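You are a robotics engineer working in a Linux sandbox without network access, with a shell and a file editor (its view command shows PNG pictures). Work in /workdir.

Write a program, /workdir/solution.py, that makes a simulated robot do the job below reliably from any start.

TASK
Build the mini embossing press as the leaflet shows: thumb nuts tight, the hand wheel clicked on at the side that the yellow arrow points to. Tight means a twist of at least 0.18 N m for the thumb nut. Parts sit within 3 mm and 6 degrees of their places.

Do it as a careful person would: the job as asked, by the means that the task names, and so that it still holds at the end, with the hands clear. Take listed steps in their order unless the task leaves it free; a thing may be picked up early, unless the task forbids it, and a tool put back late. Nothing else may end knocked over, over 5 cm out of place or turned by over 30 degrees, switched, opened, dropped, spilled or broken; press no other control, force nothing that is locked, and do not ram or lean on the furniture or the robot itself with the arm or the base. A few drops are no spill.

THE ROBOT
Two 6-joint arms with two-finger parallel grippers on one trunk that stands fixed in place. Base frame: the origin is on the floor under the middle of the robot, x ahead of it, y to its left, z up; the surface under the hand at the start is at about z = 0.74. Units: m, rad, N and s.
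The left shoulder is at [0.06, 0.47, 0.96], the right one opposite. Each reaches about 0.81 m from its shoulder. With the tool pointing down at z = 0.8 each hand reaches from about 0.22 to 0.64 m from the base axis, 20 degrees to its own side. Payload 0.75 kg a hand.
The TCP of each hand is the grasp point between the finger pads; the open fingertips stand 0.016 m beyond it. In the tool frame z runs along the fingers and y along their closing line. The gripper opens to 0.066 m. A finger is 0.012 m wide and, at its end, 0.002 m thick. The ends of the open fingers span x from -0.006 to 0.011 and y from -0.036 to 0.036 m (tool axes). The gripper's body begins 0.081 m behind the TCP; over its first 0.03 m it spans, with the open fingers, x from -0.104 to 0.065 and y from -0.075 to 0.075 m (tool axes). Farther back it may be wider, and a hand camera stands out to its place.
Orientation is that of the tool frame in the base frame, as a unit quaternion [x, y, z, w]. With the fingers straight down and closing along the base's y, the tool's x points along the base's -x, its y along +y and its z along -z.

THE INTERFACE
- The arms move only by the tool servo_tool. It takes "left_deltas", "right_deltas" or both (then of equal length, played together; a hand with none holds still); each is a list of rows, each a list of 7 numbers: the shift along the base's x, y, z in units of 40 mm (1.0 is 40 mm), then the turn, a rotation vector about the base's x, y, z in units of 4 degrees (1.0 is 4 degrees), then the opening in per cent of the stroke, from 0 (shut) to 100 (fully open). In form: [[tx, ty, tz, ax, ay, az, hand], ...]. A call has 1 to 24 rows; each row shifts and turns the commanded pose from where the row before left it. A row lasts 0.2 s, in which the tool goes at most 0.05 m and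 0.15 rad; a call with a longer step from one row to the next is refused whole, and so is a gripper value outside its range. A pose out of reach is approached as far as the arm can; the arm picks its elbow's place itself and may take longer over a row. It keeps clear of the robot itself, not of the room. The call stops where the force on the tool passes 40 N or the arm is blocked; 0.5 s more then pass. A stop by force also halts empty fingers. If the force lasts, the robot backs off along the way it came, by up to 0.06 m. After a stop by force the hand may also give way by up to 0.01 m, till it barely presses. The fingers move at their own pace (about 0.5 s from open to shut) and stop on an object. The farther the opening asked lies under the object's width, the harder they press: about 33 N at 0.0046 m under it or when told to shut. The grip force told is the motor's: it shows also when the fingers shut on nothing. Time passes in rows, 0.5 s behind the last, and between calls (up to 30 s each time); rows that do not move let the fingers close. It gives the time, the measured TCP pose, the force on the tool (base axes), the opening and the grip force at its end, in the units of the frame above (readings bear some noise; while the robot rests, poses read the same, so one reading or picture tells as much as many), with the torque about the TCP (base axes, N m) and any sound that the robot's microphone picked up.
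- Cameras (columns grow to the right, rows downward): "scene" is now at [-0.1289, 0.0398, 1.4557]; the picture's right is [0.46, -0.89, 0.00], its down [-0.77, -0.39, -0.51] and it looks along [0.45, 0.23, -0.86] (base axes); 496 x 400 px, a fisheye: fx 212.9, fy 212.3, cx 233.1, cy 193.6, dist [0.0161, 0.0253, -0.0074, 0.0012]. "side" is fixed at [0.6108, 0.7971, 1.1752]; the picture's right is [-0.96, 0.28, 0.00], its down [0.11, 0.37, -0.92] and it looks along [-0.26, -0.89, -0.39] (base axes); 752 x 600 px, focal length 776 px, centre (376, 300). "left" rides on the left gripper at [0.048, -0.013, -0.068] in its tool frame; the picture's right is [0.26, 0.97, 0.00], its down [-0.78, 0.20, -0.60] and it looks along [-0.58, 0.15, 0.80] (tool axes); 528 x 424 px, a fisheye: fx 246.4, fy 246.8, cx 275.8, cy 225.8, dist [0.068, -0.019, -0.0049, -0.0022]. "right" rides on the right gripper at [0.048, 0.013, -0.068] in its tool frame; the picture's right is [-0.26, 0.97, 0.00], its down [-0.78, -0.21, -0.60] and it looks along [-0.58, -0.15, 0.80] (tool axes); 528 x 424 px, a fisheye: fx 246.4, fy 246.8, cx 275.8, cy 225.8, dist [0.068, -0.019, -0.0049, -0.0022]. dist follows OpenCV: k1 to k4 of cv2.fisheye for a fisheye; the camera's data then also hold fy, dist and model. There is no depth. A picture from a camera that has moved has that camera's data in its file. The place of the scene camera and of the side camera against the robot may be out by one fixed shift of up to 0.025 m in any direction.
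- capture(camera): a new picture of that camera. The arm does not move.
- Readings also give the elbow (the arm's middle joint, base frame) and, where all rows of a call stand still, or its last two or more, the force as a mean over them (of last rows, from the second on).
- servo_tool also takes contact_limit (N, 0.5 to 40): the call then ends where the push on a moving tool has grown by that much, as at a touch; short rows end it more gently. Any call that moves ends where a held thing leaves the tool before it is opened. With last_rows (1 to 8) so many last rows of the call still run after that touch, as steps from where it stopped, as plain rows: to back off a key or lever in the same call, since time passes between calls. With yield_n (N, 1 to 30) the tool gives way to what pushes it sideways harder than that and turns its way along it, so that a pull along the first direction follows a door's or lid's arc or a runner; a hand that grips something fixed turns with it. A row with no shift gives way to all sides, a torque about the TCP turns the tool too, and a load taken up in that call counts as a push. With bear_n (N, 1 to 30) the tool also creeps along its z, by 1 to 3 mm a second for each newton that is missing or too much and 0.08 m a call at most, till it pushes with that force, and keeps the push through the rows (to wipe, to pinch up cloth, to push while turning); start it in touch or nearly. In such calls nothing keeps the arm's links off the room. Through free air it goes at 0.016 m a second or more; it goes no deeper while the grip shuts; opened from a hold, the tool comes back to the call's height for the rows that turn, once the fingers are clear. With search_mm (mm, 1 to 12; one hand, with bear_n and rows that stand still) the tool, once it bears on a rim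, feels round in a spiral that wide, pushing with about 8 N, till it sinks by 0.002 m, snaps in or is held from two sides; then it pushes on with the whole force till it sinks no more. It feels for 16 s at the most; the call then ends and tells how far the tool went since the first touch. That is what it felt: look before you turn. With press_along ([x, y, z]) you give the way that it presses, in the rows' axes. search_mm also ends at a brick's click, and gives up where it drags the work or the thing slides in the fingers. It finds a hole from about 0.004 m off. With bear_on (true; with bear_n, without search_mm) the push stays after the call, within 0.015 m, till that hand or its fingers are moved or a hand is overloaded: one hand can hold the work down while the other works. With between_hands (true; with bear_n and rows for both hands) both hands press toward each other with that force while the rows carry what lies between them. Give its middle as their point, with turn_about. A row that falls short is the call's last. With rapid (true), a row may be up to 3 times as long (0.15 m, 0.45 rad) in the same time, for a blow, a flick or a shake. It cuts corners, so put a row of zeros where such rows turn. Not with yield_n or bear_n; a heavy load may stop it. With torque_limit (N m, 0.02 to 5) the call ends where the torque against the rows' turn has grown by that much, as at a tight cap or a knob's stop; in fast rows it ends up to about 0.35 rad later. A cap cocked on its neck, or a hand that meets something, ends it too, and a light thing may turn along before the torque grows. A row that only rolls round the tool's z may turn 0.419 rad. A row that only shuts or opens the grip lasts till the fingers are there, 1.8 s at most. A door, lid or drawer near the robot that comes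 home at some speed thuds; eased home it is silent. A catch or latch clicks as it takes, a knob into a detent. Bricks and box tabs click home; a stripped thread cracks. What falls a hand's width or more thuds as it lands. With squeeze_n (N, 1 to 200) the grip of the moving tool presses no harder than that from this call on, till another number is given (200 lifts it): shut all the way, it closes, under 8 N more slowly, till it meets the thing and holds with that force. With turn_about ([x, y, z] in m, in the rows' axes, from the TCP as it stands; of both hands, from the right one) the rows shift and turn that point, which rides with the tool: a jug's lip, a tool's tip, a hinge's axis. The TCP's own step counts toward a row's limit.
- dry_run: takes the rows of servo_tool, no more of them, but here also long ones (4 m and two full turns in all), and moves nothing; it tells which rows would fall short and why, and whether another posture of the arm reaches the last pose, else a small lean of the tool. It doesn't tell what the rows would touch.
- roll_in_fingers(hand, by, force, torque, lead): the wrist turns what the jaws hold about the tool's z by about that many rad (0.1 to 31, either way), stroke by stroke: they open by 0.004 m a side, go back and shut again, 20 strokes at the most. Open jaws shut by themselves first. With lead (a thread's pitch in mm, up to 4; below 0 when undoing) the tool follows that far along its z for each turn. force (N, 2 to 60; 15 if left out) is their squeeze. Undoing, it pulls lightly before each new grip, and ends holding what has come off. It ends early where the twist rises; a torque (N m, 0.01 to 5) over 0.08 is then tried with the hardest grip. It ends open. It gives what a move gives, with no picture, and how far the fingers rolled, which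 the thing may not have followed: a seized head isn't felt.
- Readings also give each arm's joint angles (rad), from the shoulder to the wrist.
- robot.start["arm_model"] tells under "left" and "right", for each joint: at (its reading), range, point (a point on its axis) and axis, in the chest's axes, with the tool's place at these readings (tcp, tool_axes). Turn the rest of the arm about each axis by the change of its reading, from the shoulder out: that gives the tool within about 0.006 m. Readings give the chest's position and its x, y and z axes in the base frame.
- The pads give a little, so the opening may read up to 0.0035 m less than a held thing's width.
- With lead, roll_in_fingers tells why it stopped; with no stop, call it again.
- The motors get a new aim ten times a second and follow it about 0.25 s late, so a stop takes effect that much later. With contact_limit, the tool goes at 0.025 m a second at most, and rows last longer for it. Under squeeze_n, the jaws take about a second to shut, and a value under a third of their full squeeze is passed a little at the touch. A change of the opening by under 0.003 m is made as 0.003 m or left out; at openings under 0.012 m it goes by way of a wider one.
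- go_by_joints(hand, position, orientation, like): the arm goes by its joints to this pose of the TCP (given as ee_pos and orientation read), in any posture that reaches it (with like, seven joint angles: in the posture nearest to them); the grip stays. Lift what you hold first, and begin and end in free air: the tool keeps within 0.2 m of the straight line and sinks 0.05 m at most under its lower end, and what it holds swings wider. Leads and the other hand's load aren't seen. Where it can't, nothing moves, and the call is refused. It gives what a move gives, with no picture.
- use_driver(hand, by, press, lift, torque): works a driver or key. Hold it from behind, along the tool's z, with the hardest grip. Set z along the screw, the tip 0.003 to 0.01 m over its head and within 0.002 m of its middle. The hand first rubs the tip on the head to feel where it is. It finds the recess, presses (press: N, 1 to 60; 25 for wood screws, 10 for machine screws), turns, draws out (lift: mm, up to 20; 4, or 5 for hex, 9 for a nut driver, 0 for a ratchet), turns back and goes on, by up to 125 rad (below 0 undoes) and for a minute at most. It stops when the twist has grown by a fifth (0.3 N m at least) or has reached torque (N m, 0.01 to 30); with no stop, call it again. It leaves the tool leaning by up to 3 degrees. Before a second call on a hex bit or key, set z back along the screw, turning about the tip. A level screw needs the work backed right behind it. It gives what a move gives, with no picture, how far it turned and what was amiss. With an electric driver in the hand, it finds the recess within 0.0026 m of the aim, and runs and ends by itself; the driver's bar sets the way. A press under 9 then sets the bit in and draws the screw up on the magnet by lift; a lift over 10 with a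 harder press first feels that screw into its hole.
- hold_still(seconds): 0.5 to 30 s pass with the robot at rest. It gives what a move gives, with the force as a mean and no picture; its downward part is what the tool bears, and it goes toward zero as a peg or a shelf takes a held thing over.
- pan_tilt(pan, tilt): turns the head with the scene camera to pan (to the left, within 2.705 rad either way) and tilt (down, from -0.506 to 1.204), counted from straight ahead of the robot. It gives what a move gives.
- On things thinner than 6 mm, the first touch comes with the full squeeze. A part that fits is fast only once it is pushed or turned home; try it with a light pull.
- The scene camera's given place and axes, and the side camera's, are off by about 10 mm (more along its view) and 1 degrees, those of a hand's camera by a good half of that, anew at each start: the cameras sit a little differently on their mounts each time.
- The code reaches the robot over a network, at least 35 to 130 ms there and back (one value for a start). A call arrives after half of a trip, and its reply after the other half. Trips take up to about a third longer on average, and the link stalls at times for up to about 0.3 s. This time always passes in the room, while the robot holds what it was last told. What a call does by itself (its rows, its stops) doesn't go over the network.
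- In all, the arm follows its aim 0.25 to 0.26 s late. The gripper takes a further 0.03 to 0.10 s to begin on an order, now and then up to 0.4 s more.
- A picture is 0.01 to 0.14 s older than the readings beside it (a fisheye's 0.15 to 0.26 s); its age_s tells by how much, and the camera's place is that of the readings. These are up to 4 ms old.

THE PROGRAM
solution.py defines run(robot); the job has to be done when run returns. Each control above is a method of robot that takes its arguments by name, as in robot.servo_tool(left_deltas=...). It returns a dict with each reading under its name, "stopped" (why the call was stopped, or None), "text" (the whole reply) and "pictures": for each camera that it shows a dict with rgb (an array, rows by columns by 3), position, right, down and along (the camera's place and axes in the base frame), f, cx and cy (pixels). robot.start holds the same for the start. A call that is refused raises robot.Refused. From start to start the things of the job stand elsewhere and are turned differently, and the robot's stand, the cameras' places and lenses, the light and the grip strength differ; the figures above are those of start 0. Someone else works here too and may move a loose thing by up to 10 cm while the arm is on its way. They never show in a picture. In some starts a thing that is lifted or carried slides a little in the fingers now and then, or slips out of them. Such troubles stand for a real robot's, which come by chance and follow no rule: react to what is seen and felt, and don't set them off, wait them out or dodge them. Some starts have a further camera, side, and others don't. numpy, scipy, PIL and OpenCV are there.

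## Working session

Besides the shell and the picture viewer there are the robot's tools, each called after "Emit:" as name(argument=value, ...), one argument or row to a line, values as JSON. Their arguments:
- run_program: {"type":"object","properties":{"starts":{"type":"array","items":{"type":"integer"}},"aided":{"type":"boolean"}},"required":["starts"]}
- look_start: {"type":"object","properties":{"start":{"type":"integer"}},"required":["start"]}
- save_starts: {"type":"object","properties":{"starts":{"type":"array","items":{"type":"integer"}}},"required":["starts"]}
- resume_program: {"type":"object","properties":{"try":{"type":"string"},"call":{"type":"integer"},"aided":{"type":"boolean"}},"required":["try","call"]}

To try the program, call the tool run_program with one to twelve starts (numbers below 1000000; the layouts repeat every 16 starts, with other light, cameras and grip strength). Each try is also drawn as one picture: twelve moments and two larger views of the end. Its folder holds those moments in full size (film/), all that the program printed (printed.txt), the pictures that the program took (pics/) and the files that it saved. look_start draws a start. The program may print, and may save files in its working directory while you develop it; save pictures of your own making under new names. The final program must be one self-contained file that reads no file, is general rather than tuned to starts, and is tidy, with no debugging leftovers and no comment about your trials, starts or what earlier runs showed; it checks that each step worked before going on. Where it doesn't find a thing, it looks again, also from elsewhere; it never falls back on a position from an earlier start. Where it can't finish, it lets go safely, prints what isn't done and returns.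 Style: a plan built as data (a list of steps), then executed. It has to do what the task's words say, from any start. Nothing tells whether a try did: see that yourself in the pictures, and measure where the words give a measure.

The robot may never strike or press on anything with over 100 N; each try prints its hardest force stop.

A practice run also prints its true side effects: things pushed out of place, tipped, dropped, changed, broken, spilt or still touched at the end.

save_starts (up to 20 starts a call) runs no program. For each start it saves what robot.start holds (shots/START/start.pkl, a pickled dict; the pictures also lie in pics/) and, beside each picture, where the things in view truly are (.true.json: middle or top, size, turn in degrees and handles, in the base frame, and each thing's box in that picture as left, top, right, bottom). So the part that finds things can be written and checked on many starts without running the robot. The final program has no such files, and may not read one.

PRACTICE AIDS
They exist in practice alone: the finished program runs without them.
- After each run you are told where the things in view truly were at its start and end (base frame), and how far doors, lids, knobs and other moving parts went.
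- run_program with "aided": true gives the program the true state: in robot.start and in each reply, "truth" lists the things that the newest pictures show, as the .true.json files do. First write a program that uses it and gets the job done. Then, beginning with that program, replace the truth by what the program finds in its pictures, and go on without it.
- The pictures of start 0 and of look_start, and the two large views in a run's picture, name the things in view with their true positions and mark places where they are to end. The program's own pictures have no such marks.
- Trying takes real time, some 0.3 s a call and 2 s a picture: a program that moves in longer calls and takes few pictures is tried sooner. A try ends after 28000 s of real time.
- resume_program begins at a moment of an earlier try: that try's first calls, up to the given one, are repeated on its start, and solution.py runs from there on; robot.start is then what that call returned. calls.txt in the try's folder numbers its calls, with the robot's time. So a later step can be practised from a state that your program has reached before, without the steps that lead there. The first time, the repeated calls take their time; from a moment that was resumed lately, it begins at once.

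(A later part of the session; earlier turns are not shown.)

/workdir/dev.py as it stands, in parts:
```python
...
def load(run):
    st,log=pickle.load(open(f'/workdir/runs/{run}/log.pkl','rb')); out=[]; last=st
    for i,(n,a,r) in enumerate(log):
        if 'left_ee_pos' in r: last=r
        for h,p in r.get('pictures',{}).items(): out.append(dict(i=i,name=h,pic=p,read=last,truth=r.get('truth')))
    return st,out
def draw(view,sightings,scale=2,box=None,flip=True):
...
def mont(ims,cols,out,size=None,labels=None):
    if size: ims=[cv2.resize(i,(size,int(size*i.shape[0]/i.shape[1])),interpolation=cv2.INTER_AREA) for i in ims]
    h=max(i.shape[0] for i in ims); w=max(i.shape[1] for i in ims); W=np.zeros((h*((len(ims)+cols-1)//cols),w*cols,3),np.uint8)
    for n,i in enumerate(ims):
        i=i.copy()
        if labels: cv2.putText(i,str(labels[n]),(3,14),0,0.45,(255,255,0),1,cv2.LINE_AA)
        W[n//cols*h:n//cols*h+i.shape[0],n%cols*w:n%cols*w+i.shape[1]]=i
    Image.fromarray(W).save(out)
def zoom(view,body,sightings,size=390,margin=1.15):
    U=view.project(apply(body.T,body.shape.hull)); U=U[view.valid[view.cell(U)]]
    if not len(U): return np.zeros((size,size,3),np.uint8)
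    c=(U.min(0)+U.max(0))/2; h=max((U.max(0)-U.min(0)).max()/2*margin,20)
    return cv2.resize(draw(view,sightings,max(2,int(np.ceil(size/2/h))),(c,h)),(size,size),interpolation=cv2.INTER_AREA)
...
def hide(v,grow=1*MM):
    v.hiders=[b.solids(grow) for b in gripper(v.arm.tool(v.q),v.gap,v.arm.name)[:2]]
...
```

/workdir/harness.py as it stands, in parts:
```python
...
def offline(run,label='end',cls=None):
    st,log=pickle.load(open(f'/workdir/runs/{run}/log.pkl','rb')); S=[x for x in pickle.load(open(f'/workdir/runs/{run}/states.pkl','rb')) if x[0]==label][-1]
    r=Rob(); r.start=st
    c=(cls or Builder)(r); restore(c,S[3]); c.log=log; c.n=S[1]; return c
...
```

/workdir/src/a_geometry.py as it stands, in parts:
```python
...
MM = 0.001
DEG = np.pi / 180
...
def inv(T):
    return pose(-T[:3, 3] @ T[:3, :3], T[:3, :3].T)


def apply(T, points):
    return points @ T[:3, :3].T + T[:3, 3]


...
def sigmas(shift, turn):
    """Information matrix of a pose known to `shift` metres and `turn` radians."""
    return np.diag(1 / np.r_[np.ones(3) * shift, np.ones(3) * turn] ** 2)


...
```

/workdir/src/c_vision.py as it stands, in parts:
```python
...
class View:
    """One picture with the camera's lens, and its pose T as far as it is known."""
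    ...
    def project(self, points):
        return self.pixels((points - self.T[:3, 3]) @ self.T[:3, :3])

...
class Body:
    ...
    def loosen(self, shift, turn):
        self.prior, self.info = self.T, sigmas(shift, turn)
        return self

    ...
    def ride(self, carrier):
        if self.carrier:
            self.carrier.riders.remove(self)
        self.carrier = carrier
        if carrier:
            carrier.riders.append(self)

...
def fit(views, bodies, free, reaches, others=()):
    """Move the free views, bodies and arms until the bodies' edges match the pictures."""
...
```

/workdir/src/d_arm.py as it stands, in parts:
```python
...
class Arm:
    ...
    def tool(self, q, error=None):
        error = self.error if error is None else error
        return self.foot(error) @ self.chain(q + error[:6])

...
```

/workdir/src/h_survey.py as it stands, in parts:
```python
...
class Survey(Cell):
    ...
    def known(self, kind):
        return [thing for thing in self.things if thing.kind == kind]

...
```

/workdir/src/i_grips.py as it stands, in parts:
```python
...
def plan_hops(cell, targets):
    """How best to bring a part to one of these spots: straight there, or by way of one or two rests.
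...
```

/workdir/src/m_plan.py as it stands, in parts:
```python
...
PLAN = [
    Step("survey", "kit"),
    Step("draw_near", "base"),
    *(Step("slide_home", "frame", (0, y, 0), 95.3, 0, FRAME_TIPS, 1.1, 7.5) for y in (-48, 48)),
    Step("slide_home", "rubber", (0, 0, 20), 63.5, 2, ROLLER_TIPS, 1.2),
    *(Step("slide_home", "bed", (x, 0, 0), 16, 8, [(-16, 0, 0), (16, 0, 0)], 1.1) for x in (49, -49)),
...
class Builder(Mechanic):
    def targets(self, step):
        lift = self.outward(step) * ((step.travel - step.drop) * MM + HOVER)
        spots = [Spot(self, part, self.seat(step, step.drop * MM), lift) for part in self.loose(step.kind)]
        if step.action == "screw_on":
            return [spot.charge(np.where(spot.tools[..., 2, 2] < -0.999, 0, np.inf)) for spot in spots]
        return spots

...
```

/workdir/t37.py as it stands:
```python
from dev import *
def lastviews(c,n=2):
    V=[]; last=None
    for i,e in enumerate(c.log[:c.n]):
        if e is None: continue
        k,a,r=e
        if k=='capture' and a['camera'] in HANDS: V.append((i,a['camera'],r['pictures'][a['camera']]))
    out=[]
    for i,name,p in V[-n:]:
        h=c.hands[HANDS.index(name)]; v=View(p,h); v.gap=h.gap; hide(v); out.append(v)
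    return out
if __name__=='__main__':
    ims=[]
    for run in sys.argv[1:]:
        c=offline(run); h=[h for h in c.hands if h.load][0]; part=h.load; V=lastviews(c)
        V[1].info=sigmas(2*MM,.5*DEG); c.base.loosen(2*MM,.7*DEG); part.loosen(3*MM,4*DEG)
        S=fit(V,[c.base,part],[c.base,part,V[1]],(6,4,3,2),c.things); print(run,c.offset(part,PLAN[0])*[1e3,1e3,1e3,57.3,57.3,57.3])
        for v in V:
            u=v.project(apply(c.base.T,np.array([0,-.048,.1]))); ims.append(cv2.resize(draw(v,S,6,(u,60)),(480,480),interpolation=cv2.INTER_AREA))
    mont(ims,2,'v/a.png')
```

```bash
cd /workdir; for s in 11 15; do echo == $s; grep -E "^(MARK|STEP|TROUBLE|DRAW)|entered|seated|SOUND|STOPPED" runs/016_start$s/notes.txt | grep -v ^MARK | cut -c1-130; done; sed -n '/^STEP nut/,$p' runs/016_start11/notes.txt | cut -c1-500; tail -n 22 runs/016_start6/notes.txt | cut -c1-150;  sed -n '/^STEP nut/,$p' runs/016_start15/notes.txt | grep -E "rolled|pulled|dip|nut at|ROLL"| cut -c1-500
```

```text
== 11
DRAW [-0.02  0.    0.  ] [] 191 63
STEP frame (0, -48, 0) ['right24'] 0.37 252 86
  entered 0 [-0.4   0.42 91.57] [-0.01  0.05  0.39]
  seated [-0.48  0.11 -0.64] [0.15 0.16 0.73]
STEP frame (0, 48, 0) ['left48'] 0.81 309 121
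  entered 0 [-0.08 -0.52 92.45] [-0.41 -0.21  0.05]
  seated [ 0.3  -0.05 -0.48] [ 0.21  0.08 -0.65]
STEP rubber (0, 0, 20) ['right6'] 0.43 382 161
  entered 0 [ 0.04  0.08 58.4 ] [-0.21  0.03  0.22]
  seated [ 0.15 -1.1  -0.47] [ 0.14  0.01 -0.12]
STEP bed (49, 0, 0) ['right6'] 0.3 455 198
  entered 0 [-0.5   0.47 11.36] [ 0.15 -0.14 -0.18]
  seated [0.31 0.23 0.33] [-0.84  0.16  0.16]
STEP bed (-49, 0, 0) ['left6', 'right6'] 1.11 516 230
STEP bed (-49, 0, 0) ['right6'] 0.21 550 249
  entered 0 [-0.62  0.09 11.19] [-0.05  0.45 -0.02]
  seated [-0.37  0.36  0.43] [0.55 0.17 0.39]
STEP block (0, -48, 38.2) ['right30'] 1.3 600 278
  entered 0 [ 0.07  0.81 47.19] [-0.35  0.09 -0.02]
  seated [-0.03 -0.38 -0.09] [ 0.05 -0.86  0.83]
STEP block (0, 48, 38.2) ['left42'] 1.77 662 312
  entered 0 [ 0.1  -0.89 48.71] [-0.07  0.5   0.03]
  seated [ 0.44 -0.54 -0.04] [-0.11 -0.28 -0.48]
STEP steel (0, 0, 56.4) ['right0'] 0.03 751 354
  entered 0 [-0.29  0.27 22.83] [ 0.14  0.01 -0.02]
  seated [-0.48  1.04  1.88] [ 1.47  0.04 -0.14]
STEP bridge (0, 0, 80) ['right0'] 0.41 809 389
  entered 0 [-0.53 -0.28  8.99] [-0.19  0.06  0.21]
  seated [ 0.1  -0.22 -1.57] [ 1.27  0.21 -0.07]
STEP nut (-27, -48, 95.3) ['right0'] 0.23 859 417
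TROUBLE the nut is not where it should be 446      return getattr(self, step.action)(hops[0], step)            ~~~~~~~~~~~~~~~~~~~
== 15
DRAW [-0.04 -0.01  0.  ] [] 175 59
STEP frame (0, -48, 0) ['right30'] 0.6 243 87
  entered 0 [ 0.12 -0.2  91.2 ] [-0.03 -0.12 -0.02]
  seated [-0.2   0.35 -0.37] [0.09 0.02 0.03]
STEP frame (0, 48, 0) ['left18', 'right18'] 1.26 313 126
STEP frame (0, 48, 0) ['right18'] 0.24 357 148
  entered 0 [ 0.09 -0.58 90.11] [-0.15 -0.09 -0.14]
  seated [-0.17  0.47 -0.85] [0.1  0.61 0.83]
STEP rubber (0, 0, 20) ['right6'] 0.54 431 187
  entered 0 [ 0.08  0.35 59.39] [-0.26  0.19 -0.17]
  seated [-0.32 -0.83 -0.5 ] [-0.36  0.05 -0.05]
STEP bed (49, 0, 0) ['right0'] 0.43 493 222
  entered 0 [ 0.1   0.21 12.06] [ 0.1  -0.36  0.19]
  seated [-0.08 -0.08  0.86] [ 0.21  0.45 -0.21]
STEP bed (-49, 0, 0) ['left6', 'right6'] 1.24 543 250
STEP bed (-49, 0, 0) ['right6'] 0.21 593 275
  entered 0 [-0.01  0.02 10.44] [ 0.01 -0.    0.08]
  seated [-0.    0.2   0.57] [ 0.22 -0.09 -0.17]
STEP block (0, -48, 38.2) ['right0'] 0.87 636 302
  entered 0 [ 0.24  0.82 47.95] [ 0.07 -0.07 -0.11]
  seated [-0.17 -0.29  0.92] [ 0.29 -0.33  0.36]
STEP block (0, 48, 38.2) ['left6', 'right6'] 1.83 697 337
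STEP block (0, 48, 38.2) ['right0'] 0.91 731 356
  entered 0 [ 0.03  0.07 47.93] [ 0.21  0.02 -0.06]
  seated [-0.04 -1.06 -0.8 ] [-0.3   0.08 -2.51]
STEP steel (0, 0, 56.4) ['right0'] 0.03 796 393
  entered 0 [-0.23 -0.13 22.34] [ 0.29 -0.03  0.33]
  seated [ 0.3  -0.09  1.73] [-1.62  0.14  0.25]
STEP bridge (0, 0, 80) ['right30'] 1.15 861 428
  entered 0 [ 0.12 -0.28 11.53] [ 0.01 -0.08 -0.06]
  seated [-0.06  0.07 -1.44] [-1.41  0.23 -0.13]
STEP nut (-27, -48, 95.3) ['right0'] 0.34 929 465
   STOPPED 498 the arm has no room for the strokes
   STOPPED 504 the arm has no room for the strokes
TROUBLE the nut is not where it should be 506      return getattr(self, step.action)(hops[0], step)            ~~~~~~~~~~~~~~~~~~~
STEP nut (-27, -48, 95.3) ['right0'] 0.23 859 417
  locate nut 0.81 0.81 [-0.11  0.21 -0.  ] [-2.95 -0.39  4.09] False
   trim [-0.34  0.13 -0.49] [-0.02  0.16  0.31]
  locate nut 0.72 0.72 [-0.08 -0.1  -0.05] [-0.44 -0.37  4.4 ] False
   trim [-0.28  0.07 -0.34] [-0.19  0.19 -0.2 ]
  gap 23.7 25.4
  locate nut 0.65 0.63 [ 1.68 -3.18 -3.32] [-4.74 -3.1   0.07] True
  locate nut 0.72 0.72 [-0.05 -0.11 -0.17] [ 0.28 -2.01 -0.  ] False
  observer 0.99
  measure [0.81 0.72 0.91 0.02] [0.   0.03 0.02] [-0.02 -0.06 -0.  ] [ 0.31 -0.15 -1.39]
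   trim [-0.32  0.12  0.62] [ 0.35 -0.38 -0.01]
  measure [0.68 0.76 0.91 0.05] [-0.23  0.08 -0.27] [ 0.02  0.16 -0.01] [ 0.17 -0.04  0.21]
   swoop 0.34 [ 0.19  0.27 10.92] [-0.32  3.53  0.14]
   dip [-0.3   0.26  4.12] [-0.32  3.54  0.15]
  rolled [-0.43 -3.96  1.73] [-0.26 -0.01  0.1 ]
  pulled [-3.22 -4.93  2.26]
  measure [0.8  0.24 0.91 0.34] [-0.05 -0.19  1.35] [-2.46  0.02  0.08] [-2.03 -0.94 -0.03]
TROUBLE the nut is not where it should be 446      return getattr(self, step.action)(hops[0], step)            ~~~~~~~~~~~~~~~~~~~~~~~~~~^^^^^^^^^^^^^^^   File "solution.py", line 2114, in screw_on     self.measure(hand, nut, observer)     ~~~~~~~~~~~~^^^^^^^^^^^^^^^^^^^^^   File "solution.py", line 1924, in measure     raise Trouble("the " + body.kind + " is not where it should be") <run_path>.Trouble: the nut is not where it should be 
Traceback (most recent call last):
  File "solution.py", line 2253, in run
    cell.perform(step)
    ~~~~~~~~~~~~^^^^^^
  File "solution.py", line 2203, in perform
    self.take_stock()
    ~~~~~~~~~~~~~~~^^
  File "solution.py", line 1507, in take_stock
    views = self.cover(self.low, self.high, [], 3)
  File "solution.py", line 1424, in cover
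    gains = {hand: offer @ np.maximum(lack, 0) ** 2 for hand, offer in offers.items()}
                   ~~~~~~^~~~~~~~~~~~~~~~~~~~~~~~~~
ValueError: matmul: Input operand 1 does not have enough dimensions (has 0, gufunc core with signature (n?,k),(k,m?)->(n?,m?) requires 1)

MARK end 446 927.8 cpu 106 16:10
MARK 1 48 123.4 cpu 55 15:49
DRAW [-0.1  -0.03  0.  ] ['nut', 'nut'] 123 48
  locate nut 0.92 0.92 [-0.31  0.07  0.09] [ 0.51  0.93 -6.15] False
   trim [0.47 0.78 1.27] [-0.13 -0.2   0.01]
  locate nut 0.88 0.88 [-0.03 -0.14  0.2 ] [ 1.11  1.06 -6.39] False
TROUBLE the nut has been moved 56      return getattr(self, step.action)(step)            ~~~~~~~~~~~~~~~~~~~~~~~~~~^^^^^^   File "solution.py", line 
Traceback (most recent call last):
  File "solution.py", line 2253, in run
    cell.perform(step)
    ~~~~~~~~~~~~^^^^^^
  File "solution.py", line 2203, in perform
    self.take_stock()
    ~~~~~~~~~~~~~~~^^
  File "solution.py", line 1507, in take_stock
    views = self.cover(self.low, self.high, [], 3)
  File "solution.py", line 1424, in cover
    gains = {hand: offer @ np.maximum(lack, 0) ** 2 for hand, offer in offers.items()}
                   ~~~~~~^~~~~~~~~~~~~~~~~~~~~~~~~~
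ValueError: matmul: Input operand 1 does not have enough dimensions (has 0, gufunc core with signature (n?,k),(k,m?)->(n?,m?) requires 1)

MARK end 56 174.3 cpu 58 15:50
   dip [-0.79 -0.04  7.04] [ 0.34 -0.88  0.27]
  rolled [ 0.39 -1.51  5.35] [-0.19  0.16  0.07]
  pulled [-0.95 -1.6   6.13]
  nut at [ 0.76 -0.22  5.82] [-0.03 -0.59 63.08]
  ROLL t: 1036.5 ['fingers rolled: 4.032', 'strokes: 6', 'stopped: the arm has no room for the strokes']
  nut at [0.86 0.02 5.19] [ 1.41 -0.06 -0.09]
  ROLL t: 1075.3 ['fingers rolled: 0.052', 'strokes: 3', 'stopped: the arm has no room for the strokes']
```

View /workdir/runs/016_start11/film.png

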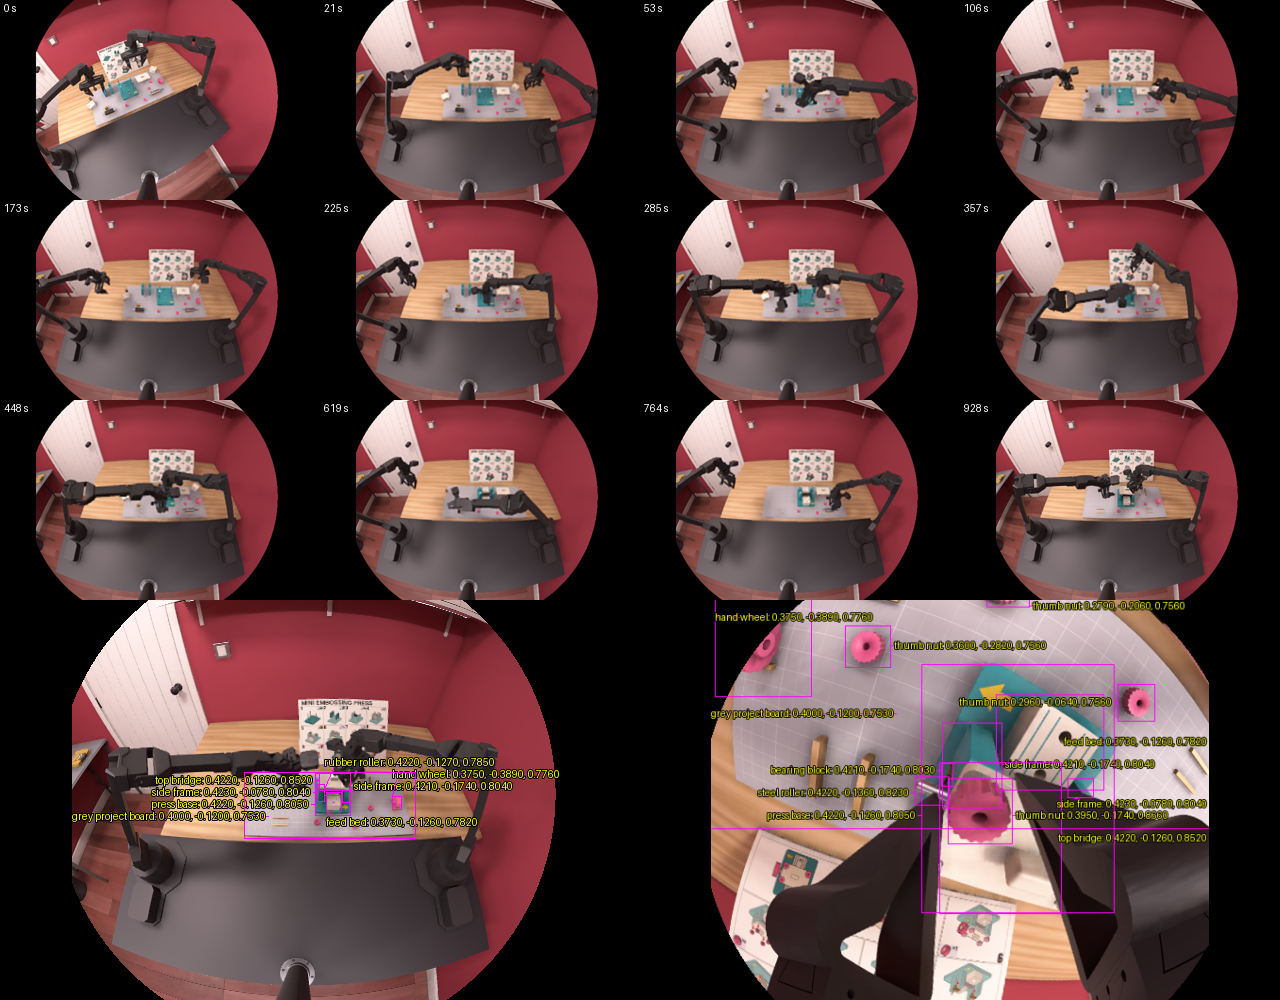

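```bash
cd /workdir && cat > t46.py <<'E'
from dev import *
from t37 import lastviews
ims=[]
for run in ('016_start11','016_start15'):
    c=offline(run,10); V=lastviews(c); part=c.known('steel')[0]; part.ride(None)
    V[1].info=sigmas(2*MM,.5*DEG); c.base.loosen(2*MM,.7*DEG); part.loosen(1.5*MM,2*DEG)
    S=fit(V,[c.base]+c.base.riders+[part],[c.base,part,V[1]],(10,6,4,3,2),c.things)
    for v in V: ims.append(zoom(v,part,S,600))
mont(ims,2,'v/a.png')
E
OMP_NUM_THREADS=1 python t46.py; for s in 11 15; do sed -n '/^STEP steel/,/^STEP bridge/p' runs/016_start$s/notes.txt | tail -n 9| cut -c1-150; done
```

```text
   dip [-0.31  0.19 22.96] [ 0.15 -0.02 -0.04]
  measure [0.91 0.82 0.71 0.78] [-0.01  0.01 -0.02] [-0.    0.   -0.07] [ 0.01 -0.16 -0.02]
  entered 0 [-0.29  0.27 22.83] [ 0.14  0.01 -0.02]
  advance 8.8 [-0.17  0.67  9.45] [ 0.1  -0.28 -0.07]
  advance 0.0 [0.11 0.77 2.37] [ 0.26 -0.28 -0.06]
  measure [0.93 0.86 0.74 0.86] [-0.53  1.16  1.89] [ 1.49  0.1  -0.14] [-0.08  0.15  0.01]
  seated [-0.48  1.04  1.88] [ 1.47  0.04 -0.14]
MARK 10 389 809.0 cpu 96 16:06
STEP bridge (0, 0, 80) ['right0'] 0.41 809 389
   dip [-0.42 -0.07 22.32] [-0.04  0.08  0.31]
  measure [0.75 0.8  0.77 0.77] [ 0.   -0.1   0.23] [0.31 0.03 0.06] [-0.03  0.07  0.03]
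  entered 0 [-0.23 -0.13 22.34] [ 0.29 -0.03  0.33]
  advance 8.3 [-0.55 -0.48  7.85] [-0.01  0.36 -0.04]
  advance 0.0 [0.36 0.26 2.61] [0.06 0.12 0.13]
  measure [0.88 0.77 0.8  0.86] [ 0.07 -0.16  2.03] [-1.59 -0.12  0.3 ] [-0.12 -0.06  0.29]
  seated [ 0.3  -0.09  1.73] [-1.62  0.14  0.25]
MARK 10 428 860.6 cpu 105 16:07
STEP bridge (0, 0, 80) ['right30'] 1.15 861 428
```

View /workdir/v/a.png

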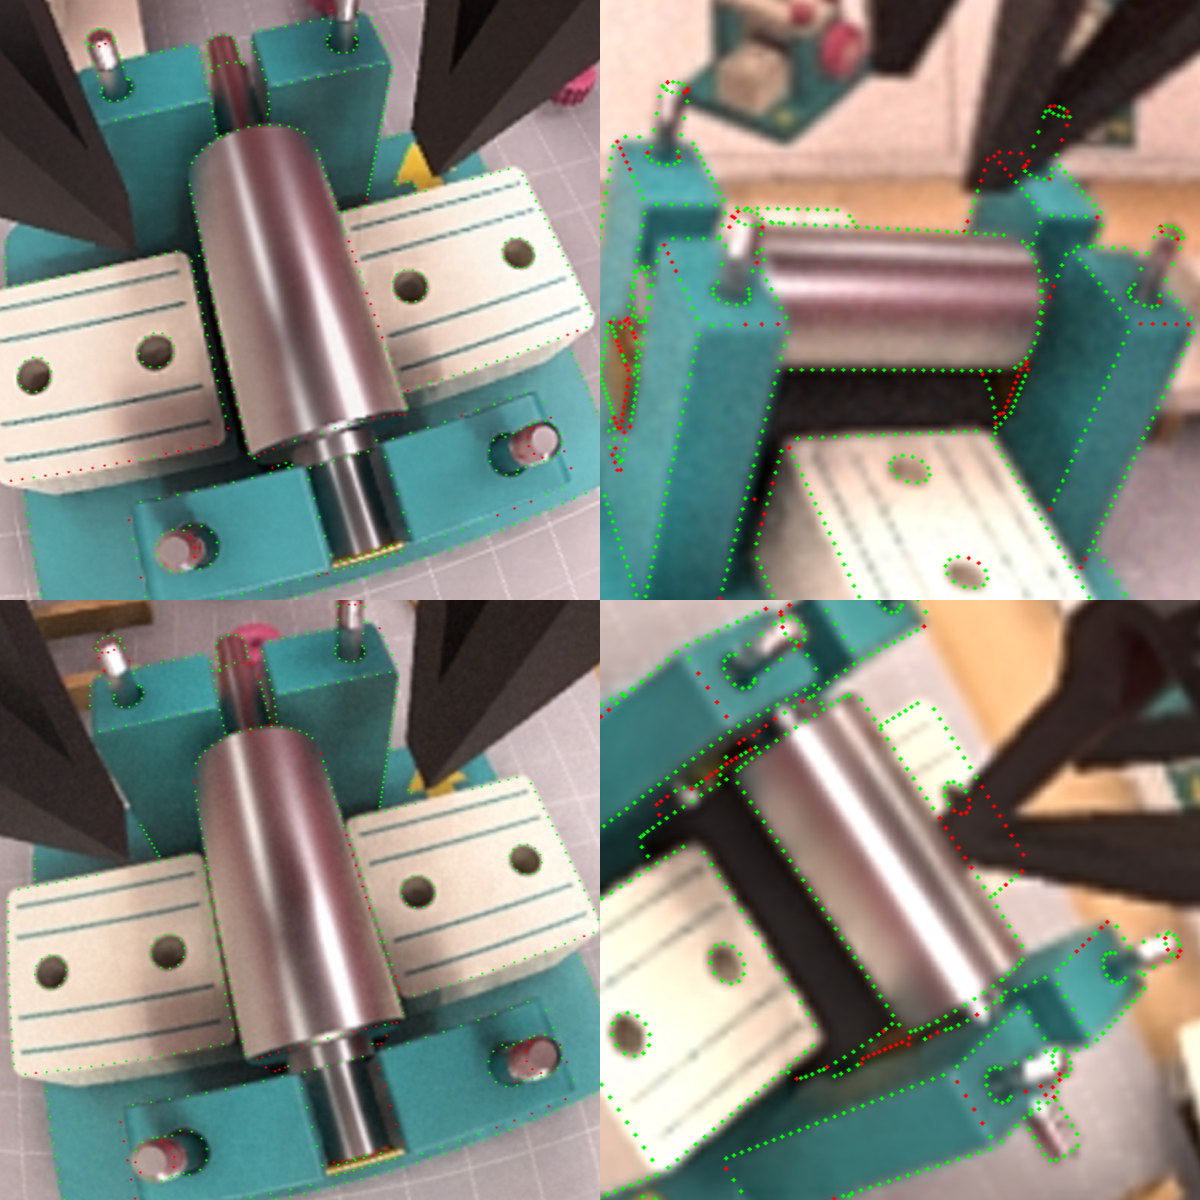

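```bash
cd /workdir && cat > t40.py <<'E'
from dev import *
st,log=pickle.load(open('runs/016_start15/log.pkl','rb'))
for i in range(486,506):
    n,a,r=log[i]
    if n=='capture': continue
    print(i,n,r.get('t'),np.array(r['right_ee_pos'])*1000,r.get('right_joint angles'),r.get('right_wrist_force'),r['right_moment'],r['right_finger_gap'])
print(log[497][1],log[497][2]['text'])
E
OMP_NUM_THREADS=1 python t40.py | cut -c1-220; sed -n '/^STEP nut/,/^TROUBLE/p' runs/016_start15/notes.txt | cut -c1-150; for s in 11 15; do sed -n '/^STEP rubber/,/^STEP bed/p' runs/016_start$s/notes.txt | tail -n 6| head -4| cut -c1-150; done
```

```text
486 servo_tool 978.2 [ 425.7 -168.8  879.3] [0.688, 0.459, 0.0, 1.539, 0.003, 1.072, 0.339] [3.3, 2.1, 9.6] [-0.36, 0.2, 0.04] 0.024
487 servo_tool 982.8 [ 424.  -170.6  878.3] [0.689, 0.456, 0.0, 1.546, -0.002, 1.072, 2.587] [-0.8, -1.6, 9.7] [-0.19, 0.16, 0.07] 0.024
488 servo_tool 985.0 [ 422.8 -170.8  879. ] [0.689, 0.454, 0.0, 1.546, 0.002, 1.079, 2.587] [6.7, 4.8, -18.0] [0.24, -0.24, 0.01] 0.024
489 servo_tool 986.6 [ 422.9 -170.8  878.6] [0.688, 0.456, 0.0, 1.546, 0.002, 1.077, 2.585] [-0.5, -0.9, -4.0] [0.08, -0.24, 0.02] 0.024
490 servo_tool 987.6 [ 422.9 -170.9  878.6] [0.688, 0.454, 0.0, 1.548, 0.002, 1.077, 2.585] [4.8, 4.1, -0.8] [-0.06, -0.03, 0.04] 0.034
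491 servo_tool 993.0 [ 422.1 -170.5  878.5] [0.686, 0.454, 0.0, 1.55, 0.012, 1.075, -0.017] [2.2, 0.9, -1.1] [0.06, -0.01, -0.07] 0.034
494 servo_tool 995.3 [ 422.3 -170.5  878.7] [0.686, 0.454, 0.0, 1.55, 0.012, 1.075, -0.019] [0.7, 0.1, -0.5] [-0.09, 0.26, -0.03] 0.034
495 servo_tool 997.1 [ 423.9 -168.7  878.7] [0.691, 0.454, 0.0, 1.55, 0.002, 1.065, -0.012] [3.2, 1.7, 0.7] [-0.13, 0.21, -0.02] 0.034
496 servo_tool 998.9 [ 423.  -168.3  878.9] [0.695, 0.454, 0.0, 1.55, -0.002, 1.066, -0.005] [5.1, 3.1, -0.4] [0.12, -0.03, -0.03] 0.034
497 roll_in_fingers 1036.5 [ 423.7 -169.9  879.1] [0.686, 0.452, 0.0, 1.552, 0.012, 1.066, 3.054] [-4.3, -2.6, 0.0] [0.01, -0.33, 0.02] 0.0244
500 servo_tool 1038.8 [ 422.8 -170.9  875.5] [0.686, 0.468, 0.0, 1.536, 0.009, 1.091, 3.06] [-8.5, -5.8, 0.9] [0.28, -0.12, -0.01] 0.0248
501 servo_tool 1040.6 [ 422.5 -170.8  876.2] [0.689, 0.473, 0.0, 1.525, 0.002, 1.107, 3.061] [-8.7, -5.8, -3.5] [0.23, -0.1, -0.02] 0.0248
502 servo_tool 1042.4 [ 422.5 -170.7  876.7] [0.691, 0.473, 0.0, 1.522, -0.003, 1.11, 3.061] [-8.9, -5.8, -3.5] [0.24, -0.13, 0.02] 0.0248
503 roll_in_fingers 1075.3 [ 422.7 -172.9  872.7] [0.693, 0.475, 0.0, 1.536, -0.016, 1.096, 2.555] [1.0, 1.1, 1.0] [-0.14, 0.16, 0.05] 0.024
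{'hand': 'right', 'by': 31, 'force': 20, 'torque': 0.3, 'lead': 1} t: 1036.5
left_ee_pos: [0.3413, -0.0135, 0.9225]
left_orientation: [-0.248, 0.902, -0.344, 0.076]
left_wrist_force: [0.5, -0.7, -0.2]
left_moment: [-0.04, 0.0, -0.03]
left_finger_gap: 0.066
left_grip_force: 0.1
left_joint angles: [1.031, 0.374, 0.0, 1.7, 0.108, 0.351, 1.478]
left_elbow: [0.1449, 0.3289, 1.218]
right_ee_pos: [0.4237, -0.1699, 0.8791]
right_orientation: [0.927, 0.374, 0.033, -0.016]
right_wrist_force: [-4.3, -2.6, 0.0]
right_moment: [0.01, -0.33, 0.02]
right_finger_gap: 0.0244
right_grip_force: 17.6
right_joint angles: [0.686, 0.452, 0.0, 1.552, 0.012, 1.066, 3.054]
right_elbow: [0.2028, -0.353, 1.2039]
chest position: [-0.0001, -0.0, 0.9601]
chest axes: [[1.0, 0.0, 0.0], [0.0, 1.0, 0.0], [0.0, 0.0, 1.0]]
head pan, tilt: [0.0, 0.899]
fingers rolled: 4.032
strokes: 6
stopped: the arm has no room for the strokes
STEP nut (-27, -48, 95.3) ['right0'] 0.34 929 465
  locate nut 0.87 0.87 [-0.14  0.67  0.13] [3.32 1.39 4.3 ] False
   trim [-0.22 -0.56 -0.  ] [ 0.27 -0.27 -0.46]
  locate nut 0.8 0.8 [ 0.13 -0.34 -0.1 ] [ 0.12 -0.59 -1.92] False
   trim [ 0.2  -0.17 -1.15] [-0.41 -0.01 -0.05]
  gap 24.4 25.4
  locate nut 0.71 0.25 [-0.81  3.07 -4.1 ] [3.87 0.9  0.05] True
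  locate nut 0.71 0.27 [-0.26  0.06 -0.23] [ 0.28 -1.65  0.  ] True
  observer 0.99
  measure [0.5  0.59 0.74 0.46] [2.25 0.23 2.68] [ 0.18 -2.07  0.01] [ 0.49 -0.24 -2.07]
   trim [ 0.02  0.25 -0.21] [-0.06 -0.21  0.24]
  measure [0.44 0.58 0.74 0.45] [0.58 0.05 0.62] [ 0.24 -0.97 -0.  ] [ 0.41 -0.3   0.05]
   swoop 0.98 [-1.05  0.35  8.87] [-0.04 -1.01 -0.32]
   swoop 1.11 [ 0.19  1.09 10.5 ] [-0.14 -0.77  0.14]
   swoop 0.13 [-0.24 -0.05  9.84] [ 0.22 -0.88  0.27]
   dip [-0.79 -0.04  7.04] [ 0.34 -0.88  0.27]
  rolled [ 0.39 -1.51  5.35] [-0.19  0.16  0.07]
  pulled [-0.95 -1.6   6.13]
  measure [0.8  0.74 0.72 0.31] [0.51 1.8  1.23] [-0.97  0.13 -0.  ] [-1.23  0.08  0.93]
  nut at [ 0.76 -0.22  5.82] [-0.03 -0.59 63.08]
   trim [0.65 1.16 0.22] [-1.01  0.14 -0.01]
   trim [0.46 1.26 0.01] [-0.95  0.24 -0.16]
   trim [-1.17 -0.51  0.14] [-1.07  0.94 -0.15]
   STOPPED 498 the arm has no room for the strokes
  ROLL t: 1036.5 ['fingers rolled: 4.032', 'strokes: 6', 'stopped: the arm has no room for the strokes']
  measure [0.19 0.63 0.72 0.33] [ 1.19 -0.47 -0.5 ] [0.52 0.37 0.01] [-0.29 -2.11 -0.47]
  nut at [0.86 0.02 5.19] [ 1.41 -0.06 -0.09]
   trim [-0.66  0.12 -0.64] [-2.2   0.84 -0.01]
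   trim [0.33 1.34 2.82] [-1.04 -0.16  0.24]
   trim [0.59 1.25 2.04] [-0.44 -0.41  0.  ]
   STOPPED 504 the arm has no room for the strokes
  ROLL t: 1075.3 ['fingers rolled: 0.052', 'strokes: 3', 'stopped: the arm has no room for the strokes']
  measure [0.25 0.29 0.71 0.23] [0.43 0.12 1.19] [-0.06  0.64 -0.01] [0.35 1.01 0.55]
TROUBLE the nut is not where it should be 506      return getattr(self, step.action)(hops[0], step)            ~~~~~~~~~~~~~~~~~~~~~~~~~~^^^^^^^^^^^^^
  advance 15.3 [ 0.34 -0.76 15.63] [ 0.28 -0.01 -0.4 ]
  advance 2.0 [ 0.02 -0.9   2.12] [ 0.28 -0.   -0.39]
  measure [0.94 0.94 0.82 0.86] [ 0.41 -0.98 -0.69] [ 0.17  0.01 -0.19] [ 0.25  0.13 -0.22]
  seated [ 0.15 -1.1  -0.47] [ 0.14  0.01 -0.12]
  advance 5.6 [-0.49 -0.99  6.31] [ 0.11 -0.1  -0.12]
  advance 2.0 [ 0.05 -0.72  2.99] [ 0.19 -0.17 -0.03]
  measure [0.91 0.93 0.8  0.82] [-0.08 -0.82 -0.6 ] [-0.38 -0.01 -0.09] [ 0.18  0.03 -0.1 ]
  seated [-0.32 -0.83 -0.5 ] [-0.36  0.05 -0.05]
```

```bash
cd /workdir && cat > t47.py <<'E'
from dev import *
ims=[]
for run in ('016_start11','016_start15'):
    c=offline(run,11); R=c.hands[1]
    hops,_=plan_hops(c,c.targets(PLAN[11])); hop=hops[0]; part=hop.source.part
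    caps=[i for i,e in enumerate(c.log) if e[0]=='capture' and i>=c.n and e[1]['camera']=='right']
    for k,i in enumerate(caps[:3]):
        v=View(c.log[i][2]['pictures']['right'],R); v.gap=24*MM if k==2 else 41*MM; hide(v)
        T=R.tool(v.q)
        if k==2: part.T=T@inv(hop.leave); part.loosen(.3*MM,.3*DEG)
        else: part.loosen(2*MM,2*DEG)
        S=fit([v],[part],[part],(14,9,5,3,2) if k<2 else (2,),c.things)
        ims.append(zoom(v,part,S,400,1.4))
mont(ims,3,'v/a.png')
E
OMP_NUM_THREADS=1 python t47.py
```

```text
(no output)
```

View /workdir/v/a.png

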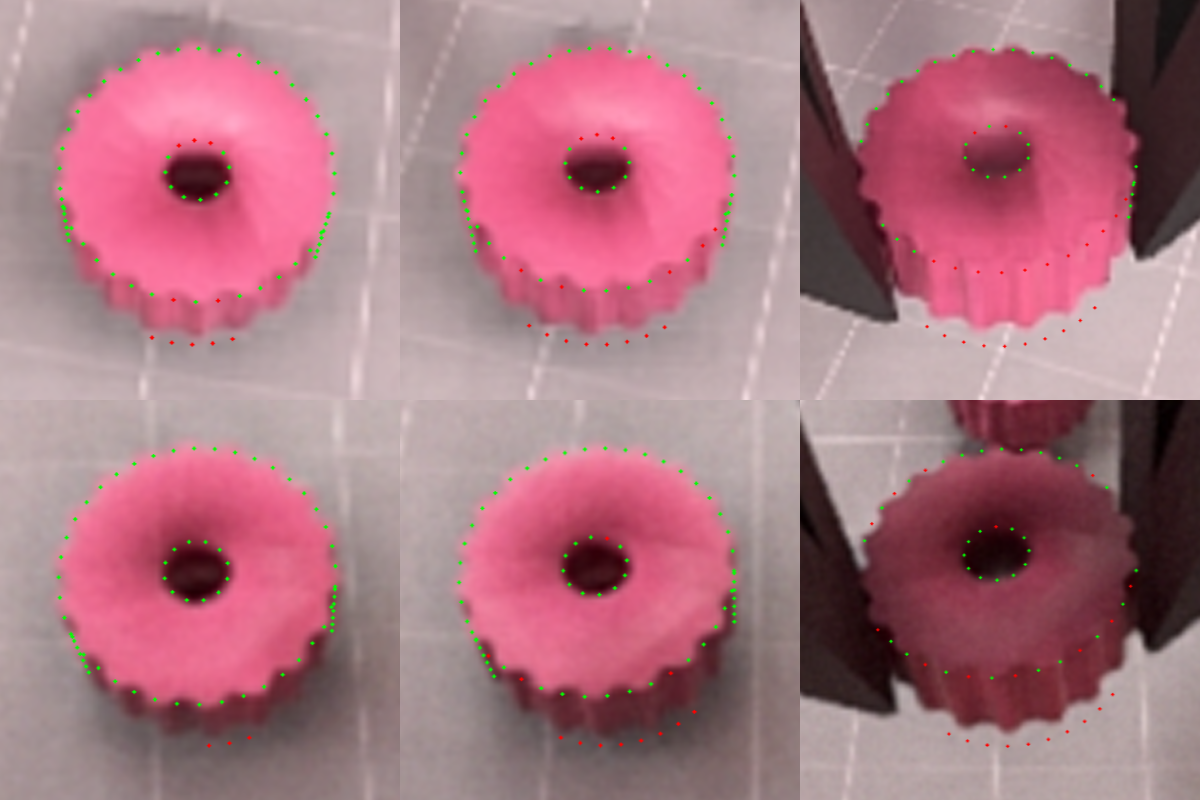

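```bash
cd /workdir && cat > t48.py <<'E'
from dev import *
ims=[]
for run in ('016_start11','016_start15'):
    c=offline(run,11); L=c.hands[0]
    caps=[i for i,e in enumerate(c.log) if e[0]=='capture' and i>=c.n and e[1]['camera']=='left']
    for i in (caps[0],caps[1],caps[2]):
        v=View(c.log[i][2]['pictures']['left'],L)
        u=v.project(apply(c.base.T,np.array([-27,-48,105])*MM)); ims.append(cv2.resize(draw(v,[],8,(u,32)),(400,400),interpolation=cv2.INTER_AREA))
im=np.array(Image.open('start0/pics/000_side.png').convert('RGB'))
import json
p=np.array(Image.open('shots/6/pics/000_side.png').convert('RGB'))
mont(ims,3,'v/a.png')
E
OMP_NUM_THREADS=1 python t48.py; ls v | head -50
```

```text
a.png
b.png
c.png
d.png
```

View /workdir/v/a.png

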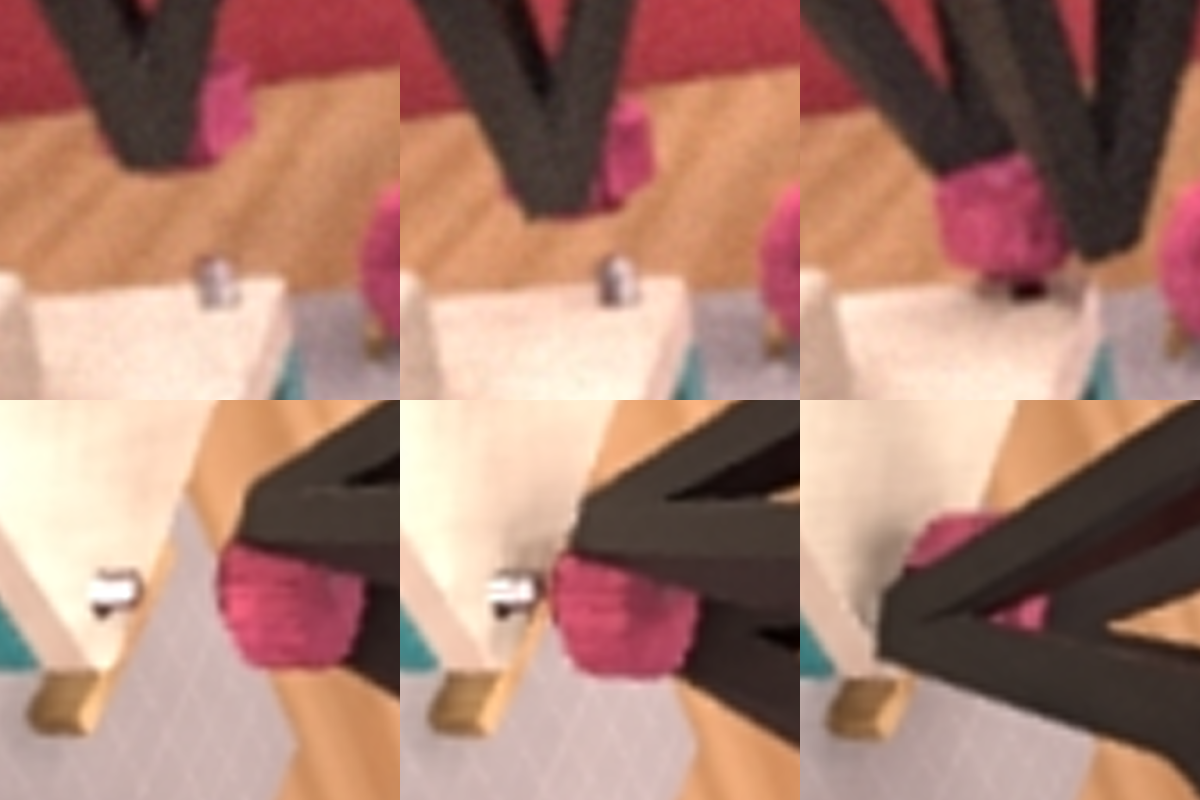

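```bash
cd /workdir && for s in 11 15; do grep -B1 "seated" runs/016_start$s/notes.txt | grep measure | cut -c1-40 | tr '\n' ' '; echo; done; grep -h "locate" runs/016_start1[15]/notes.txt | awk '{k=$2; n[k]=n[k]" "$3} END{for(k in n) print k, n[k]}'; grep -c swoop runs/016_start1[15]/notes.txt; grep -h -B2 -A2 wiggle runs/016_start1[15]/notes.txt | cut -c1-90 | head -30; sed -n '/^STEP bridge/,/^STEP nut/p' runs/016_start11/notes.txt | tail -n 8 | cut -c1-130
```

```text
  measure [0.91 0.68 0.86 0.89] [-0.9  -   measure [0.87 0.84 0.75 0.88] [0.45 0.   measure [0.94 0.94 0.82 0.86] [ 0.41 -   measure [0.82 0.96 0.89 0.58] [0.73 0.   measure [0.57 0.96 0.77 0.79] [-0.31     measure [0.8  0.61 0.91 0.76] [ 0.25 -   measure [0.87 0.66 0.8  0.71] [ 0.31 -   measure [0.93 0.86 0.74 0.86] [-0.53     measure [0.74 0.75 0.85 0.82] [ 0.32 - 
  measure [0.86 0.76 0.82 0.89] [-0.58     measure [0.91 0.71 0.86 0.76] [-0.16     measure [0.91 0.93 0.8  0.82] [-0.08 -   measure [0.76 0.93 0.89 0.73] [-0.1 -0   measure [0.7  0.96 0.85 0.78] [ 0.16 -   measure [0.69 0.38 0.89 0.73] [-0.14 -   measure [0.79 0.57 0.88 0.78] [-0.24 -   measure [0.88 0.77 0.8  0.86] [ 0.07 -   measure [0.77 0.85 0.79 0.77] [ 0.75   
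bed  0.96 0.95 0.83 0.91 0.91 0.89 0.73 0.76 0.82 0.78 0.61 0.73 0.76 0.9 0.87 0.79 0.8 0.8 0.85 0.84 0.84 0.74 0.92 0.94 0.89 0.87
nut  0.81 0.72 0.65 0.72 0.87 0.8 0.71 0.71
block  0.82 0.84 0.8 0.83 0.85 0.84 0.87 0.89 0.72 0.72 0.7 0.74 0.77 0.72 0.8 0.83 0.87 0.78 0.79 0.83 0.77
base  0.91 0.87 0.93 0.87 0.87 0.91
steel  0.91 0.89 0.88 0.86 0.86 0.87 0.87 0.84
frame  0.94 0.9 0.81 0.77 0.85 0.9 0.91 0.91 0.95 0.94 0.86 0.84 0.91 0.88 0.8 0.83 0.91 0.91 0.91 0.86 0.76
rubber  0.9 0.91 0.87 0.91 0.91 0.91 0.84 0.91
bridge  0.9 0.85 0.82 0.68 0.9 0.93 0.84 0.85
runs/016_start11/notes.txt:23
runs/016_start15/notes.txt:22
  advance 86.4 [-0.02 -0.39 88.34] [-0.06 -0.14 -0.04]
  advance 82.3 [ 1.12 -1.09 87.9 ] [-0.07 -0.86 -0.31]
   wiggle [-0.03  1.09 79.9 ] [ 0.14 -0.34 -0.24]
  advance 65.9 [ 1.06  0.51 66.26] [ 0.15 -0.32 -0.02]
  advance 52.3 [ 1.02  0.48 51.9 ] [ 0.14 -0.3  -0.06]
--
  entered 0 [ 0.1  -0.89 48.71] [-0.07  0.5   0.03]
  advance 42.7 [ 0.07 -1.89 48.36] [-0.16  0.1  -0.17]
   wiggle [-0.23 -0.66 43.38] [0.01 0.   0.  ]
  advance 29.4 [-0.05 -1.16 32.65] [-0.33  0.01  0.21]
   wiggle [-0.55 -0.44 28.32] [0.07 0.12 0.12]
  advance 14.3 [-0.66  0.2  13.81] [0.24 0.03 0.27]
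  advance 8.0 [-0.57  0.2   7.29] [0.23 0.04 0.26]
   dip [-0.53 -0.04  9.4 ] [-0.06 -0.05  0.23]
  measure [0.34 0.76 0.68 0.85] [ 0.01 -0.01 -0.12] [-0.07  0.03  0.1 ] [-0.04  0.11 -0.06]
  entered 0 [-0.53 -0.28  8.99] [-0.19  0.06  0.21]
  advance 3.0 [0.16 0.45 2.29] [-0.25  0.12 -0.09]
  measure [0.74 0.75 0.85 0.82] [ 0.32 -0.14 -0.89] [ 1.37  0.48 -0.21] [-0.12  0.22  0.67]
  seated [ 0.1  -0.22 -1.57] [ 1.27  0.21 -0.07]
MARK 11 417 859.2 cpu 101 16:07
STEP nut (-27, -48, 95.3) ['right0'] 0.23 859 417
```

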